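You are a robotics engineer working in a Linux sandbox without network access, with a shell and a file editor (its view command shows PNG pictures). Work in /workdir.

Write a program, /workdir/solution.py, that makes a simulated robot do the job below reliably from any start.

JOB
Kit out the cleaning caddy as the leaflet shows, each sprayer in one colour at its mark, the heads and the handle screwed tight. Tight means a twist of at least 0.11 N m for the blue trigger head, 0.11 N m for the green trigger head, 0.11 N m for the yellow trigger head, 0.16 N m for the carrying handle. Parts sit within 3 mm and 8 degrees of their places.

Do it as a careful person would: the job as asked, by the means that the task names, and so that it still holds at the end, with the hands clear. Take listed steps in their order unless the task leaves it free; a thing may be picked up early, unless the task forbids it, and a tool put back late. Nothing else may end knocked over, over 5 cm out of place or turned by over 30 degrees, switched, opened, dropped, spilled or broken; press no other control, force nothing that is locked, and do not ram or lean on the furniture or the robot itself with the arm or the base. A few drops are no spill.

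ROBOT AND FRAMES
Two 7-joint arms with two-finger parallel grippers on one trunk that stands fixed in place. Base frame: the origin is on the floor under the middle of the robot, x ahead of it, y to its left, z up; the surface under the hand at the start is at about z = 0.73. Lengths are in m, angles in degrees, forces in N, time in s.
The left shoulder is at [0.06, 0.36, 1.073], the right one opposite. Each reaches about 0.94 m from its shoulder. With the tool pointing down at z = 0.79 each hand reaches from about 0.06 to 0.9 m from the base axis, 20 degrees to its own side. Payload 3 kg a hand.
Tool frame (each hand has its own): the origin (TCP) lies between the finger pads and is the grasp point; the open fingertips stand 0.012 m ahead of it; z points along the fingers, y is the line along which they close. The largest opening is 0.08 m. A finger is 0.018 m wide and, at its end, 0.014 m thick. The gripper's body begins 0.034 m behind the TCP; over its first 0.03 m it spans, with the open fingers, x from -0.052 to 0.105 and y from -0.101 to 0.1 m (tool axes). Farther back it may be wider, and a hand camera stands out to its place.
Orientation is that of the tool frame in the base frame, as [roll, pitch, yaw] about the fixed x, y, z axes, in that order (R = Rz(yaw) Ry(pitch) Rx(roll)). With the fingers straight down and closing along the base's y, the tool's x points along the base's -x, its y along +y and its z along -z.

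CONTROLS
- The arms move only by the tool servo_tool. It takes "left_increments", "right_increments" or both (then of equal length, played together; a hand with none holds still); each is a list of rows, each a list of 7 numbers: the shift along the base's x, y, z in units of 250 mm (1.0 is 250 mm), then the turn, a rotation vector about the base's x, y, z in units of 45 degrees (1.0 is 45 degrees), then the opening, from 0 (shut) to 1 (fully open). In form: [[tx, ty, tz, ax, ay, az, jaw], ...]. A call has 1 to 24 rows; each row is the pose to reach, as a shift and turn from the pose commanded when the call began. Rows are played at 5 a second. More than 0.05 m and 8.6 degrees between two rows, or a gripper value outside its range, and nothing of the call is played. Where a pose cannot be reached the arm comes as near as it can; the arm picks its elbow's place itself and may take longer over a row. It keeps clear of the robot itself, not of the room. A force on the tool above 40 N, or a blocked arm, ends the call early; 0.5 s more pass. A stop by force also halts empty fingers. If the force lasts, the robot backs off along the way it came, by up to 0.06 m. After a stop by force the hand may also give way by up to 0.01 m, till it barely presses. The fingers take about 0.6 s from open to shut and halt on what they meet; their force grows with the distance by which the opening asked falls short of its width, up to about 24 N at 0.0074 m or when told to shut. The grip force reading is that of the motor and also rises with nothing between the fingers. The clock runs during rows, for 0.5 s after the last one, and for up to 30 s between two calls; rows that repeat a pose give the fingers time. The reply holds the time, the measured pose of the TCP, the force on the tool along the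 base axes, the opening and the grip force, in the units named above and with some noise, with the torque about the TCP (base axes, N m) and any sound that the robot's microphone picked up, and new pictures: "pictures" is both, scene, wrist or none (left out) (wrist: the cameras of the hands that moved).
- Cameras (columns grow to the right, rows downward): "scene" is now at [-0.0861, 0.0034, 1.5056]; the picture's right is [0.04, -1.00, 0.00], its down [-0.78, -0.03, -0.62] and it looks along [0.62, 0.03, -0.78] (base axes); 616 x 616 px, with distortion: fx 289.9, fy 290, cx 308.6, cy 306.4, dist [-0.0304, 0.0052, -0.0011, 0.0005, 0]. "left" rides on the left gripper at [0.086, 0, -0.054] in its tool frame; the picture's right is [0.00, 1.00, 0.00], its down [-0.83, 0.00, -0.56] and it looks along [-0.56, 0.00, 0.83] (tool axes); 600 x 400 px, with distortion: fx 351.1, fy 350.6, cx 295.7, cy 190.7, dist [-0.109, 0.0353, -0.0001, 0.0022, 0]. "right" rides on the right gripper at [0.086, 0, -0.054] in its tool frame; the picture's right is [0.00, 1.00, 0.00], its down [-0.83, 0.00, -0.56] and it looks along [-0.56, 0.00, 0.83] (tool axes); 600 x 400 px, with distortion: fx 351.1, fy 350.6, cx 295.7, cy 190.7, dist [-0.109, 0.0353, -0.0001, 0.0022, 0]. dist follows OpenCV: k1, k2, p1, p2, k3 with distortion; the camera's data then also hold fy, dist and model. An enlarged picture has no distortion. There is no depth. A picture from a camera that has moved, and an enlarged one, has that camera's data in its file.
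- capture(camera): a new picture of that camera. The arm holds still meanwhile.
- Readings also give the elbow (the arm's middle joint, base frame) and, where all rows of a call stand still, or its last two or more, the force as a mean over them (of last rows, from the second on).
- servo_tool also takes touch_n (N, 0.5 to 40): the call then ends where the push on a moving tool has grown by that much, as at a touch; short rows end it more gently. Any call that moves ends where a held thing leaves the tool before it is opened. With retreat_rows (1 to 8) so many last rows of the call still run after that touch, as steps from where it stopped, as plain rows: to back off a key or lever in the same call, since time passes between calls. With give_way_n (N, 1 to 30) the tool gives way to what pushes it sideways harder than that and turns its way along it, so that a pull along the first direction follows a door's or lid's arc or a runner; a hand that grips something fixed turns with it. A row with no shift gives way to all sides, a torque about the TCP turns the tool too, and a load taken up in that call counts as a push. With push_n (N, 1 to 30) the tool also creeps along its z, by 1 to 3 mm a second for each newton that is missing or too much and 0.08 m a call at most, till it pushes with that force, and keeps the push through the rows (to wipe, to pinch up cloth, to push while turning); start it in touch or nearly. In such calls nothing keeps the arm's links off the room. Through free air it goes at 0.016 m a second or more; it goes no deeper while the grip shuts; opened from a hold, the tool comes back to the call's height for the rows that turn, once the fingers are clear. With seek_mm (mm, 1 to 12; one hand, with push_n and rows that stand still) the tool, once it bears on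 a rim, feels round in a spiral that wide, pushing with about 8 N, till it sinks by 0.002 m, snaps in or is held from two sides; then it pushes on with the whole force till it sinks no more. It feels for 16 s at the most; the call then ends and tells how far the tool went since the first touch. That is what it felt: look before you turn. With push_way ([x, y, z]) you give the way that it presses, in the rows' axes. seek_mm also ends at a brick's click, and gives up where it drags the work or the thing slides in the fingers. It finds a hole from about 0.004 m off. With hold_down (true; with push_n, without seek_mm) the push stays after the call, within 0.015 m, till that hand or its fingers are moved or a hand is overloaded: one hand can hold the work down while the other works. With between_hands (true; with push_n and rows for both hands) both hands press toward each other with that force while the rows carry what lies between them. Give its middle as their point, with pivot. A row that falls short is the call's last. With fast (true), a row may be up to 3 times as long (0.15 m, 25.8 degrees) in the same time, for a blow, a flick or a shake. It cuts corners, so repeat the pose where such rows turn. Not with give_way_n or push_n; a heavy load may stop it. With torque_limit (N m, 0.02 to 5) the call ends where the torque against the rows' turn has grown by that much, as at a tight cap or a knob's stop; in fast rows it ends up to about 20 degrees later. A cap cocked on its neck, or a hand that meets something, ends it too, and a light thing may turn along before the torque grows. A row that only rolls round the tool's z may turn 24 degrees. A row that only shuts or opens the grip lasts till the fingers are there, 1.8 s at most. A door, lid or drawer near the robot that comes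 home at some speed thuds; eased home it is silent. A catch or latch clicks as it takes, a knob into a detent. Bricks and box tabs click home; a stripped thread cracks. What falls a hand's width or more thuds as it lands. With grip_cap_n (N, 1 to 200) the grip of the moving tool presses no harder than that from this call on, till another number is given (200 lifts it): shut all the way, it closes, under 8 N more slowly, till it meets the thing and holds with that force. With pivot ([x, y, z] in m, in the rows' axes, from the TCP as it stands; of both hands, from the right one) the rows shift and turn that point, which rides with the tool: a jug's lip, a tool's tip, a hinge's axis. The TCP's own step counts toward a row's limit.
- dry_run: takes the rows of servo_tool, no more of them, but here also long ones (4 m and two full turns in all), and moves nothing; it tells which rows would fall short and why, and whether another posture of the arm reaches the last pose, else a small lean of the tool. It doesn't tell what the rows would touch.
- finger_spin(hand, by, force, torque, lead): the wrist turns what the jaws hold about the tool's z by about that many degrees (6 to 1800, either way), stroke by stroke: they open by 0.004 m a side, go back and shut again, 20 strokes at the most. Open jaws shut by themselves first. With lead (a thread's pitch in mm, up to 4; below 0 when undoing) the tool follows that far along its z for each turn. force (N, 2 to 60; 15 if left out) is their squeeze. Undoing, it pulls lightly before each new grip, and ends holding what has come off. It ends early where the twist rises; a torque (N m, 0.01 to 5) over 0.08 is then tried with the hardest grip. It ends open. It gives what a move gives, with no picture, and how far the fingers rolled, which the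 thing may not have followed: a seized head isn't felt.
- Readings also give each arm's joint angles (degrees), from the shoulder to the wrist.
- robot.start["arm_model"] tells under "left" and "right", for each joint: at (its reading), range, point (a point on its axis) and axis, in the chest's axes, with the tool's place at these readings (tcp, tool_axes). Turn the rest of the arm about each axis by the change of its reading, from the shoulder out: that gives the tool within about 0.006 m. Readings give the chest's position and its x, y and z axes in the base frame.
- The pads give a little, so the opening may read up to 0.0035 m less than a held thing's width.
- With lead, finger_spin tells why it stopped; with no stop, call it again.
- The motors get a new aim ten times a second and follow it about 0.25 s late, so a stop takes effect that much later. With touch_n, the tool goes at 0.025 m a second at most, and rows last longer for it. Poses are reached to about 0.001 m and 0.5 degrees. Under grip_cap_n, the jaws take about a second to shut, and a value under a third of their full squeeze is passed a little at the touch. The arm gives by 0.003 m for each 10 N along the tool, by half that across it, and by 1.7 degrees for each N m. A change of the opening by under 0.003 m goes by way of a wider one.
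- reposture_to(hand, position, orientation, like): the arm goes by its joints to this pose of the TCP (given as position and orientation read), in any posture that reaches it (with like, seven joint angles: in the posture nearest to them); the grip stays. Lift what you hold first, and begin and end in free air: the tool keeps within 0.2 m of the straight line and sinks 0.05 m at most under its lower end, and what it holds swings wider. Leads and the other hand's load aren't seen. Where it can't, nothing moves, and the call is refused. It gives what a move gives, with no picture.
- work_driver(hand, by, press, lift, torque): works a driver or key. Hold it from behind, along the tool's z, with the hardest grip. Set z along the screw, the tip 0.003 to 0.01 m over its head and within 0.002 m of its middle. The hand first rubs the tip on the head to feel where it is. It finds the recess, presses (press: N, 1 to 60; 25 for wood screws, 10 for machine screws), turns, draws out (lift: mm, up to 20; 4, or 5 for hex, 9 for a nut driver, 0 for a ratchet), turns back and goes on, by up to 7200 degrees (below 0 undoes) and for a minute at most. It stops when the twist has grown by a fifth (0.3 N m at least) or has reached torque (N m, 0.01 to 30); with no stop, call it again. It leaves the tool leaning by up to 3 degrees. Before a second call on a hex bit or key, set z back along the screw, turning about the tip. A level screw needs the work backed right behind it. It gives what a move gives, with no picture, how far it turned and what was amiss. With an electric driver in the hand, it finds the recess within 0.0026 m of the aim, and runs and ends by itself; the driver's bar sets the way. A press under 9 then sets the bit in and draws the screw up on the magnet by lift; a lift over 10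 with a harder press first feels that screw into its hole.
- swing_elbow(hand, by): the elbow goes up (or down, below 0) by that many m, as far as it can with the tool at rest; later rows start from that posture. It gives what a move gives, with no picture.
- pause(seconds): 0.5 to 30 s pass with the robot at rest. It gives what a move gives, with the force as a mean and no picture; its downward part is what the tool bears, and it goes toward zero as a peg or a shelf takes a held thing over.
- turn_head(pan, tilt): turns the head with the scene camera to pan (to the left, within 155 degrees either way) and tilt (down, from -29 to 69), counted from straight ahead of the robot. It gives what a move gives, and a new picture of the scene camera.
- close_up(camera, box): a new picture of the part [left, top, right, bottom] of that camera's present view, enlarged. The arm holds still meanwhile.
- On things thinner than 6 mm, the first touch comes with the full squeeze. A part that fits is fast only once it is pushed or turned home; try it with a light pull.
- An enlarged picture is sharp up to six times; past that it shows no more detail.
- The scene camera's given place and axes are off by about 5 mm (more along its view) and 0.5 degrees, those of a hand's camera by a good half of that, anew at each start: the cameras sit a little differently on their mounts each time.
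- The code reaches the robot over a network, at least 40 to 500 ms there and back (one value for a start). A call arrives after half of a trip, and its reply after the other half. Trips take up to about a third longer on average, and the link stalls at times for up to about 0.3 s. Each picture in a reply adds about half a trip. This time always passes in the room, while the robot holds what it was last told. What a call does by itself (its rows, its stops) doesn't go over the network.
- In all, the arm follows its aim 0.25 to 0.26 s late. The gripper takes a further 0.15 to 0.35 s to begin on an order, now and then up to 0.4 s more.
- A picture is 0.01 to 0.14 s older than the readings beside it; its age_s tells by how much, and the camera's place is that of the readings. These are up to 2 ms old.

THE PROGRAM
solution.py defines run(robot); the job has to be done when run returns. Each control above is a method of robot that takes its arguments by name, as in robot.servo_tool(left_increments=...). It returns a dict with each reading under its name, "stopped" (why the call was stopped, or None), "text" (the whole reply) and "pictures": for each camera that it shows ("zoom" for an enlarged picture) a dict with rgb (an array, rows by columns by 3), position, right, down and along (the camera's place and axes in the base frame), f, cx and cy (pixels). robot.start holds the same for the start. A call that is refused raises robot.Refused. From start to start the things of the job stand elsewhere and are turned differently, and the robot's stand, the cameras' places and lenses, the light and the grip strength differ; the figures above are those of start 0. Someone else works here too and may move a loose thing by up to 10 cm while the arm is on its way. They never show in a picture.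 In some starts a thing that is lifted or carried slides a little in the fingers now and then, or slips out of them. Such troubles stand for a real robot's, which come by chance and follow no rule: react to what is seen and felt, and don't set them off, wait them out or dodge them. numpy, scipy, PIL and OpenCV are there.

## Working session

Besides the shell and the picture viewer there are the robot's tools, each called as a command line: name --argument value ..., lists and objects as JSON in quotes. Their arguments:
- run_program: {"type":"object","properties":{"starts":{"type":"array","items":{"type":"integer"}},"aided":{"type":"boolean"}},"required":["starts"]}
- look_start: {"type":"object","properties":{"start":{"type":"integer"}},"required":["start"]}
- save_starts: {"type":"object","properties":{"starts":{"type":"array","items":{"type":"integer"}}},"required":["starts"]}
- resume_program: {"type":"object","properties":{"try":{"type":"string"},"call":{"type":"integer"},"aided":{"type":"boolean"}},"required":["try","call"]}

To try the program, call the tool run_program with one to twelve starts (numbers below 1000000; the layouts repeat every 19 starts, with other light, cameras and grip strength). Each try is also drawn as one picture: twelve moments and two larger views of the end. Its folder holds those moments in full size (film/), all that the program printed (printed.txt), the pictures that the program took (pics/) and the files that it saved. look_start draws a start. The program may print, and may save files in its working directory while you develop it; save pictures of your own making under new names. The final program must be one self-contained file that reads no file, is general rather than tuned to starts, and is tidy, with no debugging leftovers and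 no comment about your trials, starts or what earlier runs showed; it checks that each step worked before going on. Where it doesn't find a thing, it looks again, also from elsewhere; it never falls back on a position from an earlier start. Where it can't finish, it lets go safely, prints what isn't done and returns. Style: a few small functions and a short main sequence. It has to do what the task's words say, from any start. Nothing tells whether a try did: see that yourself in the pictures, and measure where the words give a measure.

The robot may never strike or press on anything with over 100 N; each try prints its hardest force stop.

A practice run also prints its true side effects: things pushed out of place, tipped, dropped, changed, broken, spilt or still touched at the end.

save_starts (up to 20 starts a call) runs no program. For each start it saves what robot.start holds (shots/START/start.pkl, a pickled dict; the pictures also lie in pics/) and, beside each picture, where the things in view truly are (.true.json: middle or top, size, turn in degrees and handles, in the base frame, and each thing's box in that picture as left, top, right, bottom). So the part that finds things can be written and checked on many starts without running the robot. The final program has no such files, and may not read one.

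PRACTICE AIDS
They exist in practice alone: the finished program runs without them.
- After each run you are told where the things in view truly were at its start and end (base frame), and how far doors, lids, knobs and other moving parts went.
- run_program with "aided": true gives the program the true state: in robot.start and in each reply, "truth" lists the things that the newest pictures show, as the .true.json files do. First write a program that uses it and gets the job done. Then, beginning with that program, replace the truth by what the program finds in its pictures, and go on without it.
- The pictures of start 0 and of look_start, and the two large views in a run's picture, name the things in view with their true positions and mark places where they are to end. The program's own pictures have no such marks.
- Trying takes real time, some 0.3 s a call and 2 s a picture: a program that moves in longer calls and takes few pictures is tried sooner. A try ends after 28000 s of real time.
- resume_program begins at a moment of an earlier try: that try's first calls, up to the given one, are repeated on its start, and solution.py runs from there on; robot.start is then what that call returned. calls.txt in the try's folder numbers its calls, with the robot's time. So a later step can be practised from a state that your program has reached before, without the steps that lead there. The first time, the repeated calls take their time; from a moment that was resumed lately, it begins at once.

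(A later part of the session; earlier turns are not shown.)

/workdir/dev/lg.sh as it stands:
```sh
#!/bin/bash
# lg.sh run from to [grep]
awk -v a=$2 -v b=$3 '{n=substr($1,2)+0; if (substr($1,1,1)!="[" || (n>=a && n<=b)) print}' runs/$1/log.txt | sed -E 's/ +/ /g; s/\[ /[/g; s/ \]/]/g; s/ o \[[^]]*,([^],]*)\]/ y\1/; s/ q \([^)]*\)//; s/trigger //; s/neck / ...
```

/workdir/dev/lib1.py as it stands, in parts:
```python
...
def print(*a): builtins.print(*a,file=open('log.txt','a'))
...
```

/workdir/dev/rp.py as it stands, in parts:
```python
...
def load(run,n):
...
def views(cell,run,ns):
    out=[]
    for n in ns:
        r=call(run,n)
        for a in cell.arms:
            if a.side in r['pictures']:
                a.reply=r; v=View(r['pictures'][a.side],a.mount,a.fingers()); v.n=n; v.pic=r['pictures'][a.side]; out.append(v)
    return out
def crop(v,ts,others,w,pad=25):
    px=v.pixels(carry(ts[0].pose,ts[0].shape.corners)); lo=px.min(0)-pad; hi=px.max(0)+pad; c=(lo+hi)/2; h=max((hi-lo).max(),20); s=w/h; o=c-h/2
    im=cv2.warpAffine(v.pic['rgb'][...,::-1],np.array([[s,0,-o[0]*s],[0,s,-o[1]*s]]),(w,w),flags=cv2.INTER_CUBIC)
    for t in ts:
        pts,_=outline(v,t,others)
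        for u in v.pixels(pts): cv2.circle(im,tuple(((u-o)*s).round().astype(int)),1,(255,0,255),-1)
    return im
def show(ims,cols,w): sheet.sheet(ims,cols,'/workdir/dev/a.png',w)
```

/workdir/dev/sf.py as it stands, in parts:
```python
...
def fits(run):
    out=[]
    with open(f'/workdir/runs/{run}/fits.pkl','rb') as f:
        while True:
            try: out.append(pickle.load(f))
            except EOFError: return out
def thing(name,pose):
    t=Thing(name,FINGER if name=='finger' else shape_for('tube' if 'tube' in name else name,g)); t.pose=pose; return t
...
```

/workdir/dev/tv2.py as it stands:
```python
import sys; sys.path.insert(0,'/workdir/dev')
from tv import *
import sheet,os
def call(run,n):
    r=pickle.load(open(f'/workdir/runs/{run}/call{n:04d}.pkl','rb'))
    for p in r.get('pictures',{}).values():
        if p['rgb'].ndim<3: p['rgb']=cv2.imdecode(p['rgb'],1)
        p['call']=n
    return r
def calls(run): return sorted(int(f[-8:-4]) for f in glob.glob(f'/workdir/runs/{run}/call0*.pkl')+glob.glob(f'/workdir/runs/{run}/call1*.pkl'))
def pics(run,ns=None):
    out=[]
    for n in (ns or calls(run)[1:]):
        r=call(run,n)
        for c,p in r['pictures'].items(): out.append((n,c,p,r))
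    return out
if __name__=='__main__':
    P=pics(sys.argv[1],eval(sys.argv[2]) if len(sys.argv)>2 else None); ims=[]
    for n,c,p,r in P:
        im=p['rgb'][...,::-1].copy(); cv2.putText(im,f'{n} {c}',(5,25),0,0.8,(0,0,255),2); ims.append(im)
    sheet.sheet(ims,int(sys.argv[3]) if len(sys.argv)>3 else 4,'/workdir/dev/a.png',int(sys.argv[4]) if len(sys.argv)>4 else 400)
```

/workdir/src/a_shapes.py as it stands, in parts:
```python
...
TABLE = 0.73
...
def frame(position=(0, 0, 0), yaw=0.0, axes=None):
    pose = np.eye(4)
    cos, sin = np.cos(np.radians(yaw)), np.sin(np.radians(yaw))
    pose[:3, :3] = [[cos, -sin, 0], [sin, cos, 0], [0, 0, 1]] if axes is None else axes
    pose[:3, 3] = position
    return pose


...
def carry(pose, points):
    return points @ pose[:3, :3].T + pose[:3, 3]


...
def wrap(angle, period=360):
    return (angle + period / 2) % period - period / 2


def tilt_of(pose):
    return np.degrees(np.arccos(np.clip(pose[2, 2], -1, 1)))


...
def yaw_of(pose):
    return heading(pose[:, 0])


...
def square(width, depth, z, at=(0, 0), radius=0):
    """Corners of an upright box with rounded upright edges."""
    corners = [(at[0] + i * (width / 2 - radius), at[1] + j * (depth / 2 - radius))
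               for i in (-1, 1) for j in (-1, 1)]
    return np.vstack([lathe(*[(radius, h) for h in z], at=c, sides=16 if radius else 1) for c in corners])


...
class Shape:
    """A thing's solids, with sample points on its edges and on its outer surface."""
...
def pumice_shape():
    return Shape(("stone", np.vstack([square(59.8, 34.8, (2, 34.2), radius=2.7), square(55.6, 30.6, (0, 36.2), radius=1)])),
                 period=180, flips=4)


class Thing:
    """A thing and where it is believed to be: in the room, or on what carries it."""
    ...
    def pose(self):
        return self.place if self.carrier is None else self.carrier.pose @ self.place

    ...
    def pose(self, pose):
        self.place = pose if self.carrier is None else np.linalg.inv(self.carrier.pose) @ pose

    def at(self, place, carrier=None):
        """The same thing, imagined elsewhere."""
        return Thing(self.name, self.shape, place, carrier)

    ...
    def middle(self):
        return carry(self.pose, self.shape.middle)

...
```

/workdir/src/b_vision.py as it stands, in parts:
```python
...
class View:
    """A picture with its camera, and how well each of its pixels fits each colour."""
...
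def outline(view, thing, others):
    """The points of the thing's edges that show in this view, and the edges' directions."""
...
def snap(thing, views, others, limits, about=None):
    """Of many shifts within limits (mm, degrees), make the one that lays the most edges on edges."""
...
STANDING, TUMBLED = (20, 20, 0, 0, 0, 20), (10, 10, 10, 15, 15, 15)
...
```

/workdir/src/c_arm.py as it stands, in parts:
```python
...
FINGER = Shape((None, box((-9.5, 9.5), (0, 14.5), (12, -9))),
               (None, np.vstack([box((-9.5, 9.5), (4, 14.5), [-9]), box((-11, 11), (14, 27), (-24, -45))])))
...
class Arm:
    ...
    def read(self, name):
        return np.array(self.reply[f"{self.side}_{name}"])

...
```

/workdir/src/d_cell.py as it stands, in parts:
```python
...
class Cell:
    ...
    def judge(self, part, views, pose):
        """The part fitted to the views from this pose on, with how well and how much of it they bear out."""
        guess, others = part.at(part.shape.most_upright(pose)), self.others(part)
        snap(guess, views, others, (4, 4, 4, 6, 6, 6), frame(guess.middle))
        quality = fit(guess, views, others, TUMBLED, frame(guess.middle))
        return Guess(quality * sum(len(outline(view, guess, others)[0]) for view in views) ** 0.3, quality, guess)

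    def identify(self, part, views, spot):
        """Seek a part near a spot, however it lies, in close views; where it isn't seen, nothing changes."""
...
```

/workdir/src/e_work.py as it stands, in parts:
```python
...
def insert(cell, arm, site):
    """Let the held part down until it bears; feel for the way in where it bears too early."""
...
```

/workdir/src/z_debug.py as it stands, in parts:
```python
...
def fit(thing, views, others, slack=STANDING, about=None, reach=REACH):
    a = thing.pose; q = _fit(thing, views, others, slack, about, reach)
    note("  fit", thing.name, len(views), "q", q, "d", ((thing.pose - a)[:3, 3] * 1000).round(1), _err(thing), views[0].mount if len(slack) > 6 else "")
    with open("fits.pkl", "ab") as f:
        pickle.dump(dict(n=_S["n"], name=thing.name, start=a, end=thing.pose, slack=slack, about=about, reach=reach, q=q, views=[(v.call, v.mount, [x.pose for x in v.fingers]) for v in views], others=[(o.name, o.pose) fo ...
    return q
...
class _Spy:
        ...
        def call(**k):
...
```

```bash
cd /workdir; cat > /tmp/t.py <<'EOF'
import sys,re; sys.path.insert(0,'dev')
import rp
from rp import *
def one(run,n,ns):
    cell=load(run,n); V=views(cell,run,ns)[:4]; o=[]
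    for part,step in cell.step_of.items():
        if part.thread and part not in step:
            seen,others=part.at(part.pose),cell.others(part); snap(seen,V,others,(1,1,0,0,0,25)); q=fit(seen,V,others,(2,2,0,0,0,10))
            b=wrap(yaw_of(seen.pose)-yaw_of(part.pose)); s=part.at(part.pose); q0=fit(s,V,others,(2,2,0,0,0,10))
            if abs(b)>3: o.append(f'{part.name[:5]} b{b:.0f} q{q:.2f}/{q0:.2f} b0 {wrap(yaw_of(s.pose)-yaw_of(part.pose)):.0f} {[len(outline(v,seen,others)[0]) for v in V]}')
    if o: print(run,n,o)
one('029_start344',185,[186,187,188,189])
for d in sorted(glob.glob('runs/031*')):
    L=open(d+'/log.txt').read()
    for n in sorted({int(m) for m in re.findall(r'\[(\d+) \d+\] reviewed',L)}):
        a=max(int(m) for m in re.findall(r'\[(\d+) \d+\] ADVANCE',L) if int(m)<n); one(d[5:],a,range(a+1,n+1))
EOF
python /tmp/t.py; W=190 dev/lg.sh 031_start426 97 106 " [LR] |plan|SETB|settled|miss"
```

```text
029_start344 185 ['yello b8 q0.67/0.66 b0 8 [204, 188, 41, 109]']
031_start410 185 ['yello b-16 q0.68/0.81 b0 -0 [0, 59, 0, 0]']
031_start411 385 ['handl b-24 q0.76/0.77 b0 -0 [0, 32, 0, 0]']
031_start412 328 ['handl b8 q0.77/0.81 b0 0 [10, 52, 0, 0]']
031_start413 257 ['handl b-18 q0.70/0.70 b0 0 [32, 0, 0, 0]']
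031_start416 228 ['green b-20 q0.65/0.94 b0 -0 [26, 17, 0, 0]']
031_start416 239 ['blue  b-23 q0.57/0.85 b0 -0 [23, 0, 0, 0]', 'handl b-20 q0.85/0.82 b0 -2 [10, 68, 0, 0]']
031_start426 284 ['blue  b11 q0.75/0.83 b0 0 [0, 0, 20, 0]']
031_start426 311 ['handl b-16 q1.00/0.95 b0 -1 [0, 38, 0, 0]']
[97 317] R 22 p [0.4814,0.0858,0.9249] y-80.9 F [0.1,0.6,-0.7] w 19.4 
[98 319] R 6 t5 p [0.481,0.0866,0.895] y-81.3 F [0.1,-0.2,-0.6] w 19.4 
[99 322] R 7 t4 p [0.4818,0.0861,0.8766] y-81.0 F [0.9,0.0,0.6] w 19.4 7 (right hand): the force on the tool changed by as much as was a 
[99 322] miss green head [0.65 0.42 1.1]
[99 322] miss green head [0.65 0.42 1.1]
[99 322] miss green head [0.65 0.42 1.1]
[100 323] R 1 {'push_n': 4} p [0.4819,0.0861,0.8764] y-81.0 F [0.0,-0.3,2.8] w 19.4 
[101 325] R 10 {'push_n': 4} p [0.482,0.0861,0.8753] y146.4 F [-1.1,0.5,2.2] w 19.4 
[102 331] R 17 p [0.4819,0.0863,0.8746] y-33.2 F [0.1,-0.3,-0.3] w 19.7 
[102 331] SETBACK the green head could not be grasped again
[103 332] R 2 p [0.4819,0.0863,0.8746] y-33.2 F [-0.9,0.5,-0.4] w 33.2 
[104 334] R 5 p [0.4819,0.0859,0.9201] y-33.3 F [-0.1,0.4,0.2] w 33.2 
[105 339] R 16 p [0.4818,-0.5191,1.1002] y-119.7 F [-0.3,0.2,0.7] w 33.2 
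```

```bash
cd /workdir; W=150 dev/lg.sh 031_start411 380 430 "plan|SETB|identified|fit pumice q" | head -40
```

```text
[384 1573] plan pumice right 5.95 0.06 [0.59 -0.31 0.77 161.83 -34.] [0.57 -0.09 0.78 114.98 -34.] 0.00 0.00 caddy
[385 1578] fit pumice q0.06 d [0.3 -0.6 0.] ERR [-53. 24.5 0.1] yaw 17.8
[385 1578] fit pumice q0.26 d [-1. 3.5 0.] ERR [-50.5 14.8 0.1] yaw 0.1
[385 1578] fit pumice q0.26 d [0.4 0.1 0.] ERR [-50.5 14.8 0.1] yaw 0.1
[385 1578] SETBACK the pumice is gone from its place
[389 1592] identified pumice 0.63 [671.45 -349.7 730.] 0.00 None
[389 1592] plan pumice right 7.86 0.06 [0.67 -0.35 0.77 -27.13 34.] [0.57 -0.09 0.78 -65.02 34.] 0.00 0.00 caddy
[390 1602] fit pumice q0.65 d [0.2 -0.8 0.] ERR [0.7 -0.5 0.1] yaw -0.2
[390 1602] fit pumice q0.65 d [0.2 -0.3 0.] ERR [0.7 -0.5 0.1] yaw -0.2
[390 1602] fit pumice q0.65 d [0.1 -0.3 0.] ERR [0.7 -0.5 0.1] yaw -0.2
[391 1606] fit pumice q0.68 d [0.4 0.6 0.] ERR [1.1 0.1 0.1] yaw -0.6
[391 1606] fit pumice q0.69 d [0.2 -0.1 0.] ERR [1.1 0.1 0.1] yaw -0.6
[391 1606] fit pumice q0.69 d [0.2 0.1 0.] ERR [1.1 0.1 0.1] yaw -0.6
[394 1614] SETBACK test drop
[401 1637] identified pumice 0.82 [605.18 -170.54 728.87] 11.16 None
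[401 1637] plan pumice right 7.25 0.06 [0.61 -0.18 0.77 -56.77 44.] [0.57 -0.09 0.78 -65.02 32.84] 11.16 0.00 caddy
[402 1647] fit pumice q0.87 d [0.6 -1.6 0.] ERR [-0.4 1.9 -1.4] yaw 0.3 tilt 11.2/0 
[403 1651] fit pumice q0.38 d [1.2 -0.9 0.] ERR [1. 1.1 -1.4] yaw 3.2 tilt 11.2/0 
[403 1651] fit pumice q0.35 d [1.3 -1.9 0.] ERR [1.6 0.1 -1.4] yaw 2.8 tilt 11.2/0 
[403 1651] fit pumice q0.51 d [0.1 0.2 0.] ERR [4. -3.4 -1.4] yaw 0.6 tilt 11.2/0 
[403 1651] SETBACK the pumice has moved
[403 1651] plan pumice right 7.08 0.06 [0.61 -0.18 0.77 -56.42 44.] [0.57 -0.09 0.78 -65.02 32.84] 11.16 0.00 caddy
[404 1656] fit pumice q0.32 d [-1.2 0.7 0.] ERR [2.8 -2.7 -1.4] yaw 0.5 tilt 11.2/0 
[404 1656] fit pumice q0.85 d [0.5 -0.5 0.] ERR [-0.6 2.5 -1.4] yaw 0.2 tilt 11.2/0 
[405 1660] fit pumice q0.37 d [1.1 -1.1 0.] ERR [0.6 1.4 -1.4] yaw 1.7 tilt 11.2/0 
[405 1660] fit pumice q0.54 d [0.4 0.5 0.] ERR [4.1 -3.9 -1.4] yaw 0.3 tilt 11.2/0 
[405 1660] SETBACK the pumice has moved
[405 1660] plan pumice right 7.08 0.06 [0.61 -0.18 0.77 -56.66 44.] [0.57 -0.09 0.78 -65.02 32.84] 11.16 0.00 caddy
[406 1664] fit pumice q0.43 d [-1.4 1.1 0.] ERR [2.7 -2.8 -1.4] yaw 0.7 tilt 11.2/0 
[406 1664] fit pumice q0.85 d [0.7 -0.3 0.] ERR [-0.6 2.4 -1.4] yaw 0.1 tilt 11.2/0 
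[407 1668] fit pumice q0.43 d [1.2 -1.5 0.] ERR [0.7 1.1 -1.4] yaw 2.5 tilt 11.2/0 
[407 1668] fit pumice q0.40 d [0.5 -0.7 0.] ERR [0.8 0.9 -1.4] yaw 2.6 tilt 11.2/0 
[407 1668] fit pumice q0.52 d [0. 0.1 0.] ERR [3.8 -3.8 -1.4] yaw 0.4 tilt 11.2/0 
[407 1668] SETBACK the pumice has moved
[407 1668] plan pumice right 7.09 0.06 [0.61 -0.18 0.77 -56.62 44.] [0.57 -0.09 0.78 -65.02 32.84] 11.16 0.00 caddy
[408 1673] fit pumice q0.31 d [-1. 1.2 0.] ERR [2.9 -2.6 -1.4] yaw 0.9 tilt 11.2/0 
[408 1673] fit pumice q0.85 d [0.4 -0.6 0.] ERR [-0.6 2.6 -1.4] yaw 0.0 tilt 11.2/0 
[409 1677] fit pumice q0.35 d [1. -1. 0.] ERR [0.5 1.6 -1.4] yaw 1.1 tilt 11.2/0 
[409 1677] fit pumice q0.58 d [0.2 -0.1 0.] ERR [4. -3.8 -1.4] yaw 0.4 tilt 11.2/0 
[409 1677] SETBACK the pumice has moved
```

```bash
cd /workdir; python - <<'EOF'
import sys; sys.path.insert(0,'dev')
from rp import *
for n in (101,102):
    r=call('031_start426',n); print(r['stopped'],r['right_position'],r['right_orientation'],r['right_joint angles']); print(np.array(r['args'][1]['right_increments'])[[0,-1]]*[250,250,250,45,45,45,80])
print(r['text'][:600])
print(call('031_start426',100)['right_orientation'],call('031_start426',100)['right_joint angles'])
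run='031_start411'; cell=load(run,396); p=cell.by['pumice']; V=views(cell,run,range(397,402)); print(len(V)); cell.identify(p,V[:4],np.array([0.6,-0.17,0.75])); O=cell.others(p)
print(tilt_of(p.pose),cell.judge(p,V,p.pose)[:2]); s=p.at(frame((*p.middle[:2],TABLE),yaw_of(p.pose))); snap(s,V,O,(6,6,0,0,0,8)); print(fit(s,V,O),s.pose[:3,3]); gj=cell.judge(p,V,s.pose); print(gj[:2],tilt_of(gj.thing.pose))
show([crop(v,[p],O,280) for v in V]+[crop(v,[s],O,280) for v in V],4,280)
EOF
```

```text
None [0.482, 0.0861, 0.8753] [179.9, -0.1, 146.4] [164.8, -62.3, -106.4, 108.2, -66.8, 67.3, 117.9]
[[   0.      0.      0.      0.      0.    -14.14    0.  ]
 [   0.      0.      0.     -0.     -0.   -141.43    0.  ]]
None [0.4819, 0.0863, 0.8746] [-179.9, 0.1, -33.2] [161.7, -78.8, -95.7, 107.3, -80.8, 81.2, -59.1]
[[  0.     0.     0.     0.     0.     0.     0.  ]
 [ -0.16   0.     0.9    0.     0.   180.     0.  ]]
clock: 331.1
left_position: [0.4803, 0.5203, 1.1007]
left_orientation: [179.8, -0.4, 120.0]
left_force: [-0.6, -0.3, -0.6]
left_mean force: [0.18, 0.01, -0.1]
left_ft_torque: [0.05, 0.02, 0.02]
left_opening: 0.0244
left_grasp_force: 0.1
left_joint angles: [-6.0, -18.8, -13.5, 133.8, -5.3, 64.5, -76.6]
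left_elbow: [0.0321, 0.3783, 1.3957]
right_position: [0.4819, 0.0863, 0.8746]
right_orientation: [-179.9, 0.1, -33.2]
right_force: [0.1, -0.3, -0.3]
right_mean force: [-0.19, 0.04, -0.05]
right_ft_torque: [0.03, -0.02, 0.04]
right_opening: 0.0197
right_grasp_force: 33.1
right_joint angles: [161.7
[-179.9, -0.3, -81.0] [163.7, -67.2, -102.8, 107.7, -71.3, 72.1, -13.3]
4
11.121061610252937 (3.998241706777505, 0.6005942225456238)
0.5006018877029419 [ 0.61 -0.18  0.73]
(3.8172745695265085, 0.5737206339836121) 2.0585207316195224
```

View /workdir/dev/a.png

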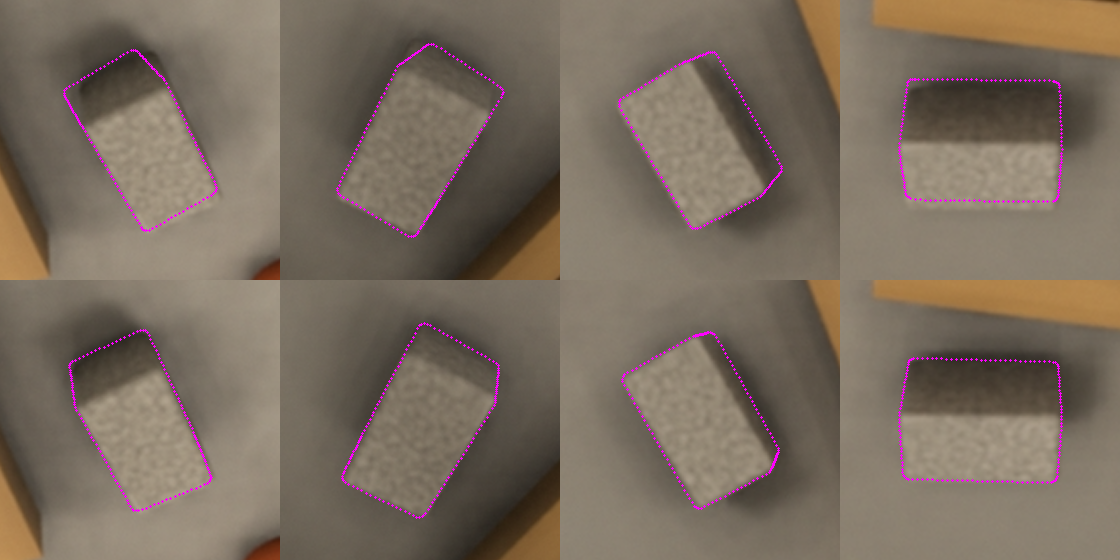

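```bash
cd /workdir; cat > dev/t_pum.py <<'EOF'
import sys; sys.path.insert(0,'dev')
from rp import *
SH={'old':pumice_shape(),'box':Shape(("stone",square(59,34,(0.4,35.8))),period=180,flips=4),'box2':Shape(("stone",square(58.2,33.2,(0.8,35.4))),period=180,flips=4),
    'rnd':Shape(("stone",square(59.4,34.4,(0.6,35.6),radius=2)),period=180,flips=4)}
R={k:{} for k in SH}
for d in sorted(glob.glob('runs/029*')+glob.glob('runs/031*')+glob.glob('runs/028*')):
    run=d[5:]; f=open(d+'/fits.pkl','rb'); seen=set()
    if not glob.glob(d+'/state*'): continue
    while True:
        try: x=pickle.load(f)
        except EOFError: break
        if x['name']!='pumice' or x['n'] in seen or x['slack']==TUMBLED or 1<len(x['views'])<8: continue
        seen.add(x['n']); T=[t for t in call(run,x['n']).get('truth') or [] if 'pumice' in t['name']]
        if not T or np.linalg.norm(carry(x['start'],np.array([0,0,.018]))-T[0]['centre'])>0.008: continue
        cell=load(run,max(x['n'],19)); V=[]
        for (n,m,fg) in x['views']:
            r=call(run,n); V.append(View(list(r['pictures'].values())[0],m,[Thing('f',FINGER,q) for q in fg]))
        O=[cell.by[nm].at(q) for nm,q in x['others']]
        kind='survey' if len(V)>1 else 'held' if x['about'] is not None else 'stand' if x['slack']==STANDING else 'seat'
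        for k,s in SH.items():
            t=Thing('p',s,x['start']); q=fit(t,V,O,x['slack'],x['about'],x['reach']); e=(carry(t.pose,np.array([0,0,.0181]))-T[0]['centre'])*1000
            R[k].setdefault(kind,[]).append((q,np.linalg.norm(e[:2]),abs(wrap(yaw_of(t.pose)-T[0]['yaw'],180))))
for kind in R['old']:
    for k in SH:
        a=np.array(R[k][kind]); print(kind,k,len(a),'q',np.percentile(a[:,0],[5,50]),'e',np.percentile(a[:,1],[50,90,100]),'yaw',np.percentile(a[:,2],[50,90,100]))
EOF
export OMP_NUM_THREADS=1; python dev/t_pum.py & python - <<'EOF'
import pickle,glob,numpy as np
E=[]
for d in sorted(glob.glob('runs/03[01]*')):
    prev=None
    for f in sorted(glob.glob(d+'/call0*.pkl'))[1:]:
        r=pickle.load(open(f,'rb')); k=r['args'][1]
        if 'torque_limit' in k and not r['stopped']:
            s='left' if 'left_increments' in k else 'right'; e=(r[s+'_orientation'][2]-prev[s+'_orientation'][2]-45*k[s+'_increments'][-1][5]+180)%360-180; E.append(e)
            if abs(e)>2: print(f,round(e,1),r[s+'_joint angles'])
        prev=r
print(len(E),np.percentile(E,[0,1,50,99,100]))
EOF
wait
```

```text
runs/031_start426/call0101.pkl 8.8 [164.8, -62.3, -106.4, 108.2, -66.8, 67.3, 117.9]
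416 [-0.66108293 -0.6        -0.2         0.31587615  8.83428966]
survey old 18 q [0.63 0.69] e [0.71 1.18 2.04] yaw [0.3  0.88 2.23]
survey box 18 q [0.63 0.68] e [0.72 1.4  2.43] yaw [0.48 0.96 2.81]
survey box2 18 q [0.64 0.72] e [0.61 1.54 2.36] yaw [0.33 1.22 2.43]
survey rnd 18 q [0.64 0.71] e [0.61 1.24 2.32] yaw [0.33 0.74 0.84]
stand old 59 q [0.6  0.77] e [0.8  1.44 7.59] yaw [0.39 0.76 1.65]
stand box 59 q [0.49 0.69] e [0.76 1.39 7.59] yaw [0.34 0.68 1.52]
stand box2 59 q [0.53 0.74] e [0.7  1.39 8.1 ] yaw [0.35 0.83 1.42]
stand rnd 59 q [0.48 0.66] e [0.8  1.52 7.45] yaw [0.4  0.73 1.7 ]
held old 43 q [0.33 0.89] e [0.99 3.61 4.18] yaw [0.32 1.84 4.62]
held box 43 q [0.29 0.76] e [0.87 3.66 4.15] yaw [0.39 1.39 2.68]
held box2 43 q [0.25 0.73] e [1.18 4.24 4.53] yaw [0.33 0.86 1.96]
held rnd 43 q [0.3  0.77] e [0.86 3.52 4.04] yaw [0.28 1.05 1.85]
seat old 13 q [0.9 1. ] e [0.73 1.09 1.34] yaw [0.25 0.42 0.51]
seat box 13 q [0.82 0.9 ] e [0.6  1.17 1.32] yaw [0.29 0.45 0.52]
seat box2 13 q [0.74 0.89] e [0.65 1.33 1.33] yaw [0.28 0.44 0.49]
seat rnd 13 q [0.87 0.96] e [0.68 1.31 1.4 ] yaw [0.36 0.49 0.51]
```

```bash
cd /workdir; ls; wc src/*; cat build.sh; cat dev/ed.py
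```

```text
build.sh
dev
pics
runs
shots
solution.py
src
src_old1
src_old2
src_old3
start0
   346   1703  13877 src/a_shapes.py
   356   2357  18764 src/b_vision.py
   228   1391  11634 src/c_arm.py
   433   2992  24553 src/d_cell.py
   581   3422  28043 src/e_work.py
   110    814   6907 src/z_debug.py
  2054  12679 103778 total
#!/bin/bash
cd /workdir
cat src/a_shapes.py src/b_vision.py src/c_arm.py src/d_cell.py src/e_work.py src/z_debug.py > solution.py
if [ -n "$1" ]; then echo "RESUME = ('$1', $2)" >> solution.py; fi
if [ -n "$D" ]; then echo "DROPS = $D" >> solution.py; fi
if [ -n "$K" ]; then echo "KINDS = '$K'.split()" >> solution.py; fi
if [ -n "$S" ]; then echo "STEPS = [$S]" >> solution.py; fi
python -m pyflakes solution.py 2>/dev/null | grep -v "redefinition\|multiple imports"; python -c "import solution"
def sub(path, old, new):
    path='/workdir/src/'+path+'.py'
    s=open(path).read(); assert s.count(old)==1, (path, old, s.count(old)); open(path,'w').write(s.replace(old,new))
def between(path, a, b, new):
    path='/workdir/src/'+path+'.py'
    s=open(path).read(); i=s.index(a); j=s.index(b,i+1) if b else len(s); open(path,'w').write(s[:i]+new+s[j:])
```

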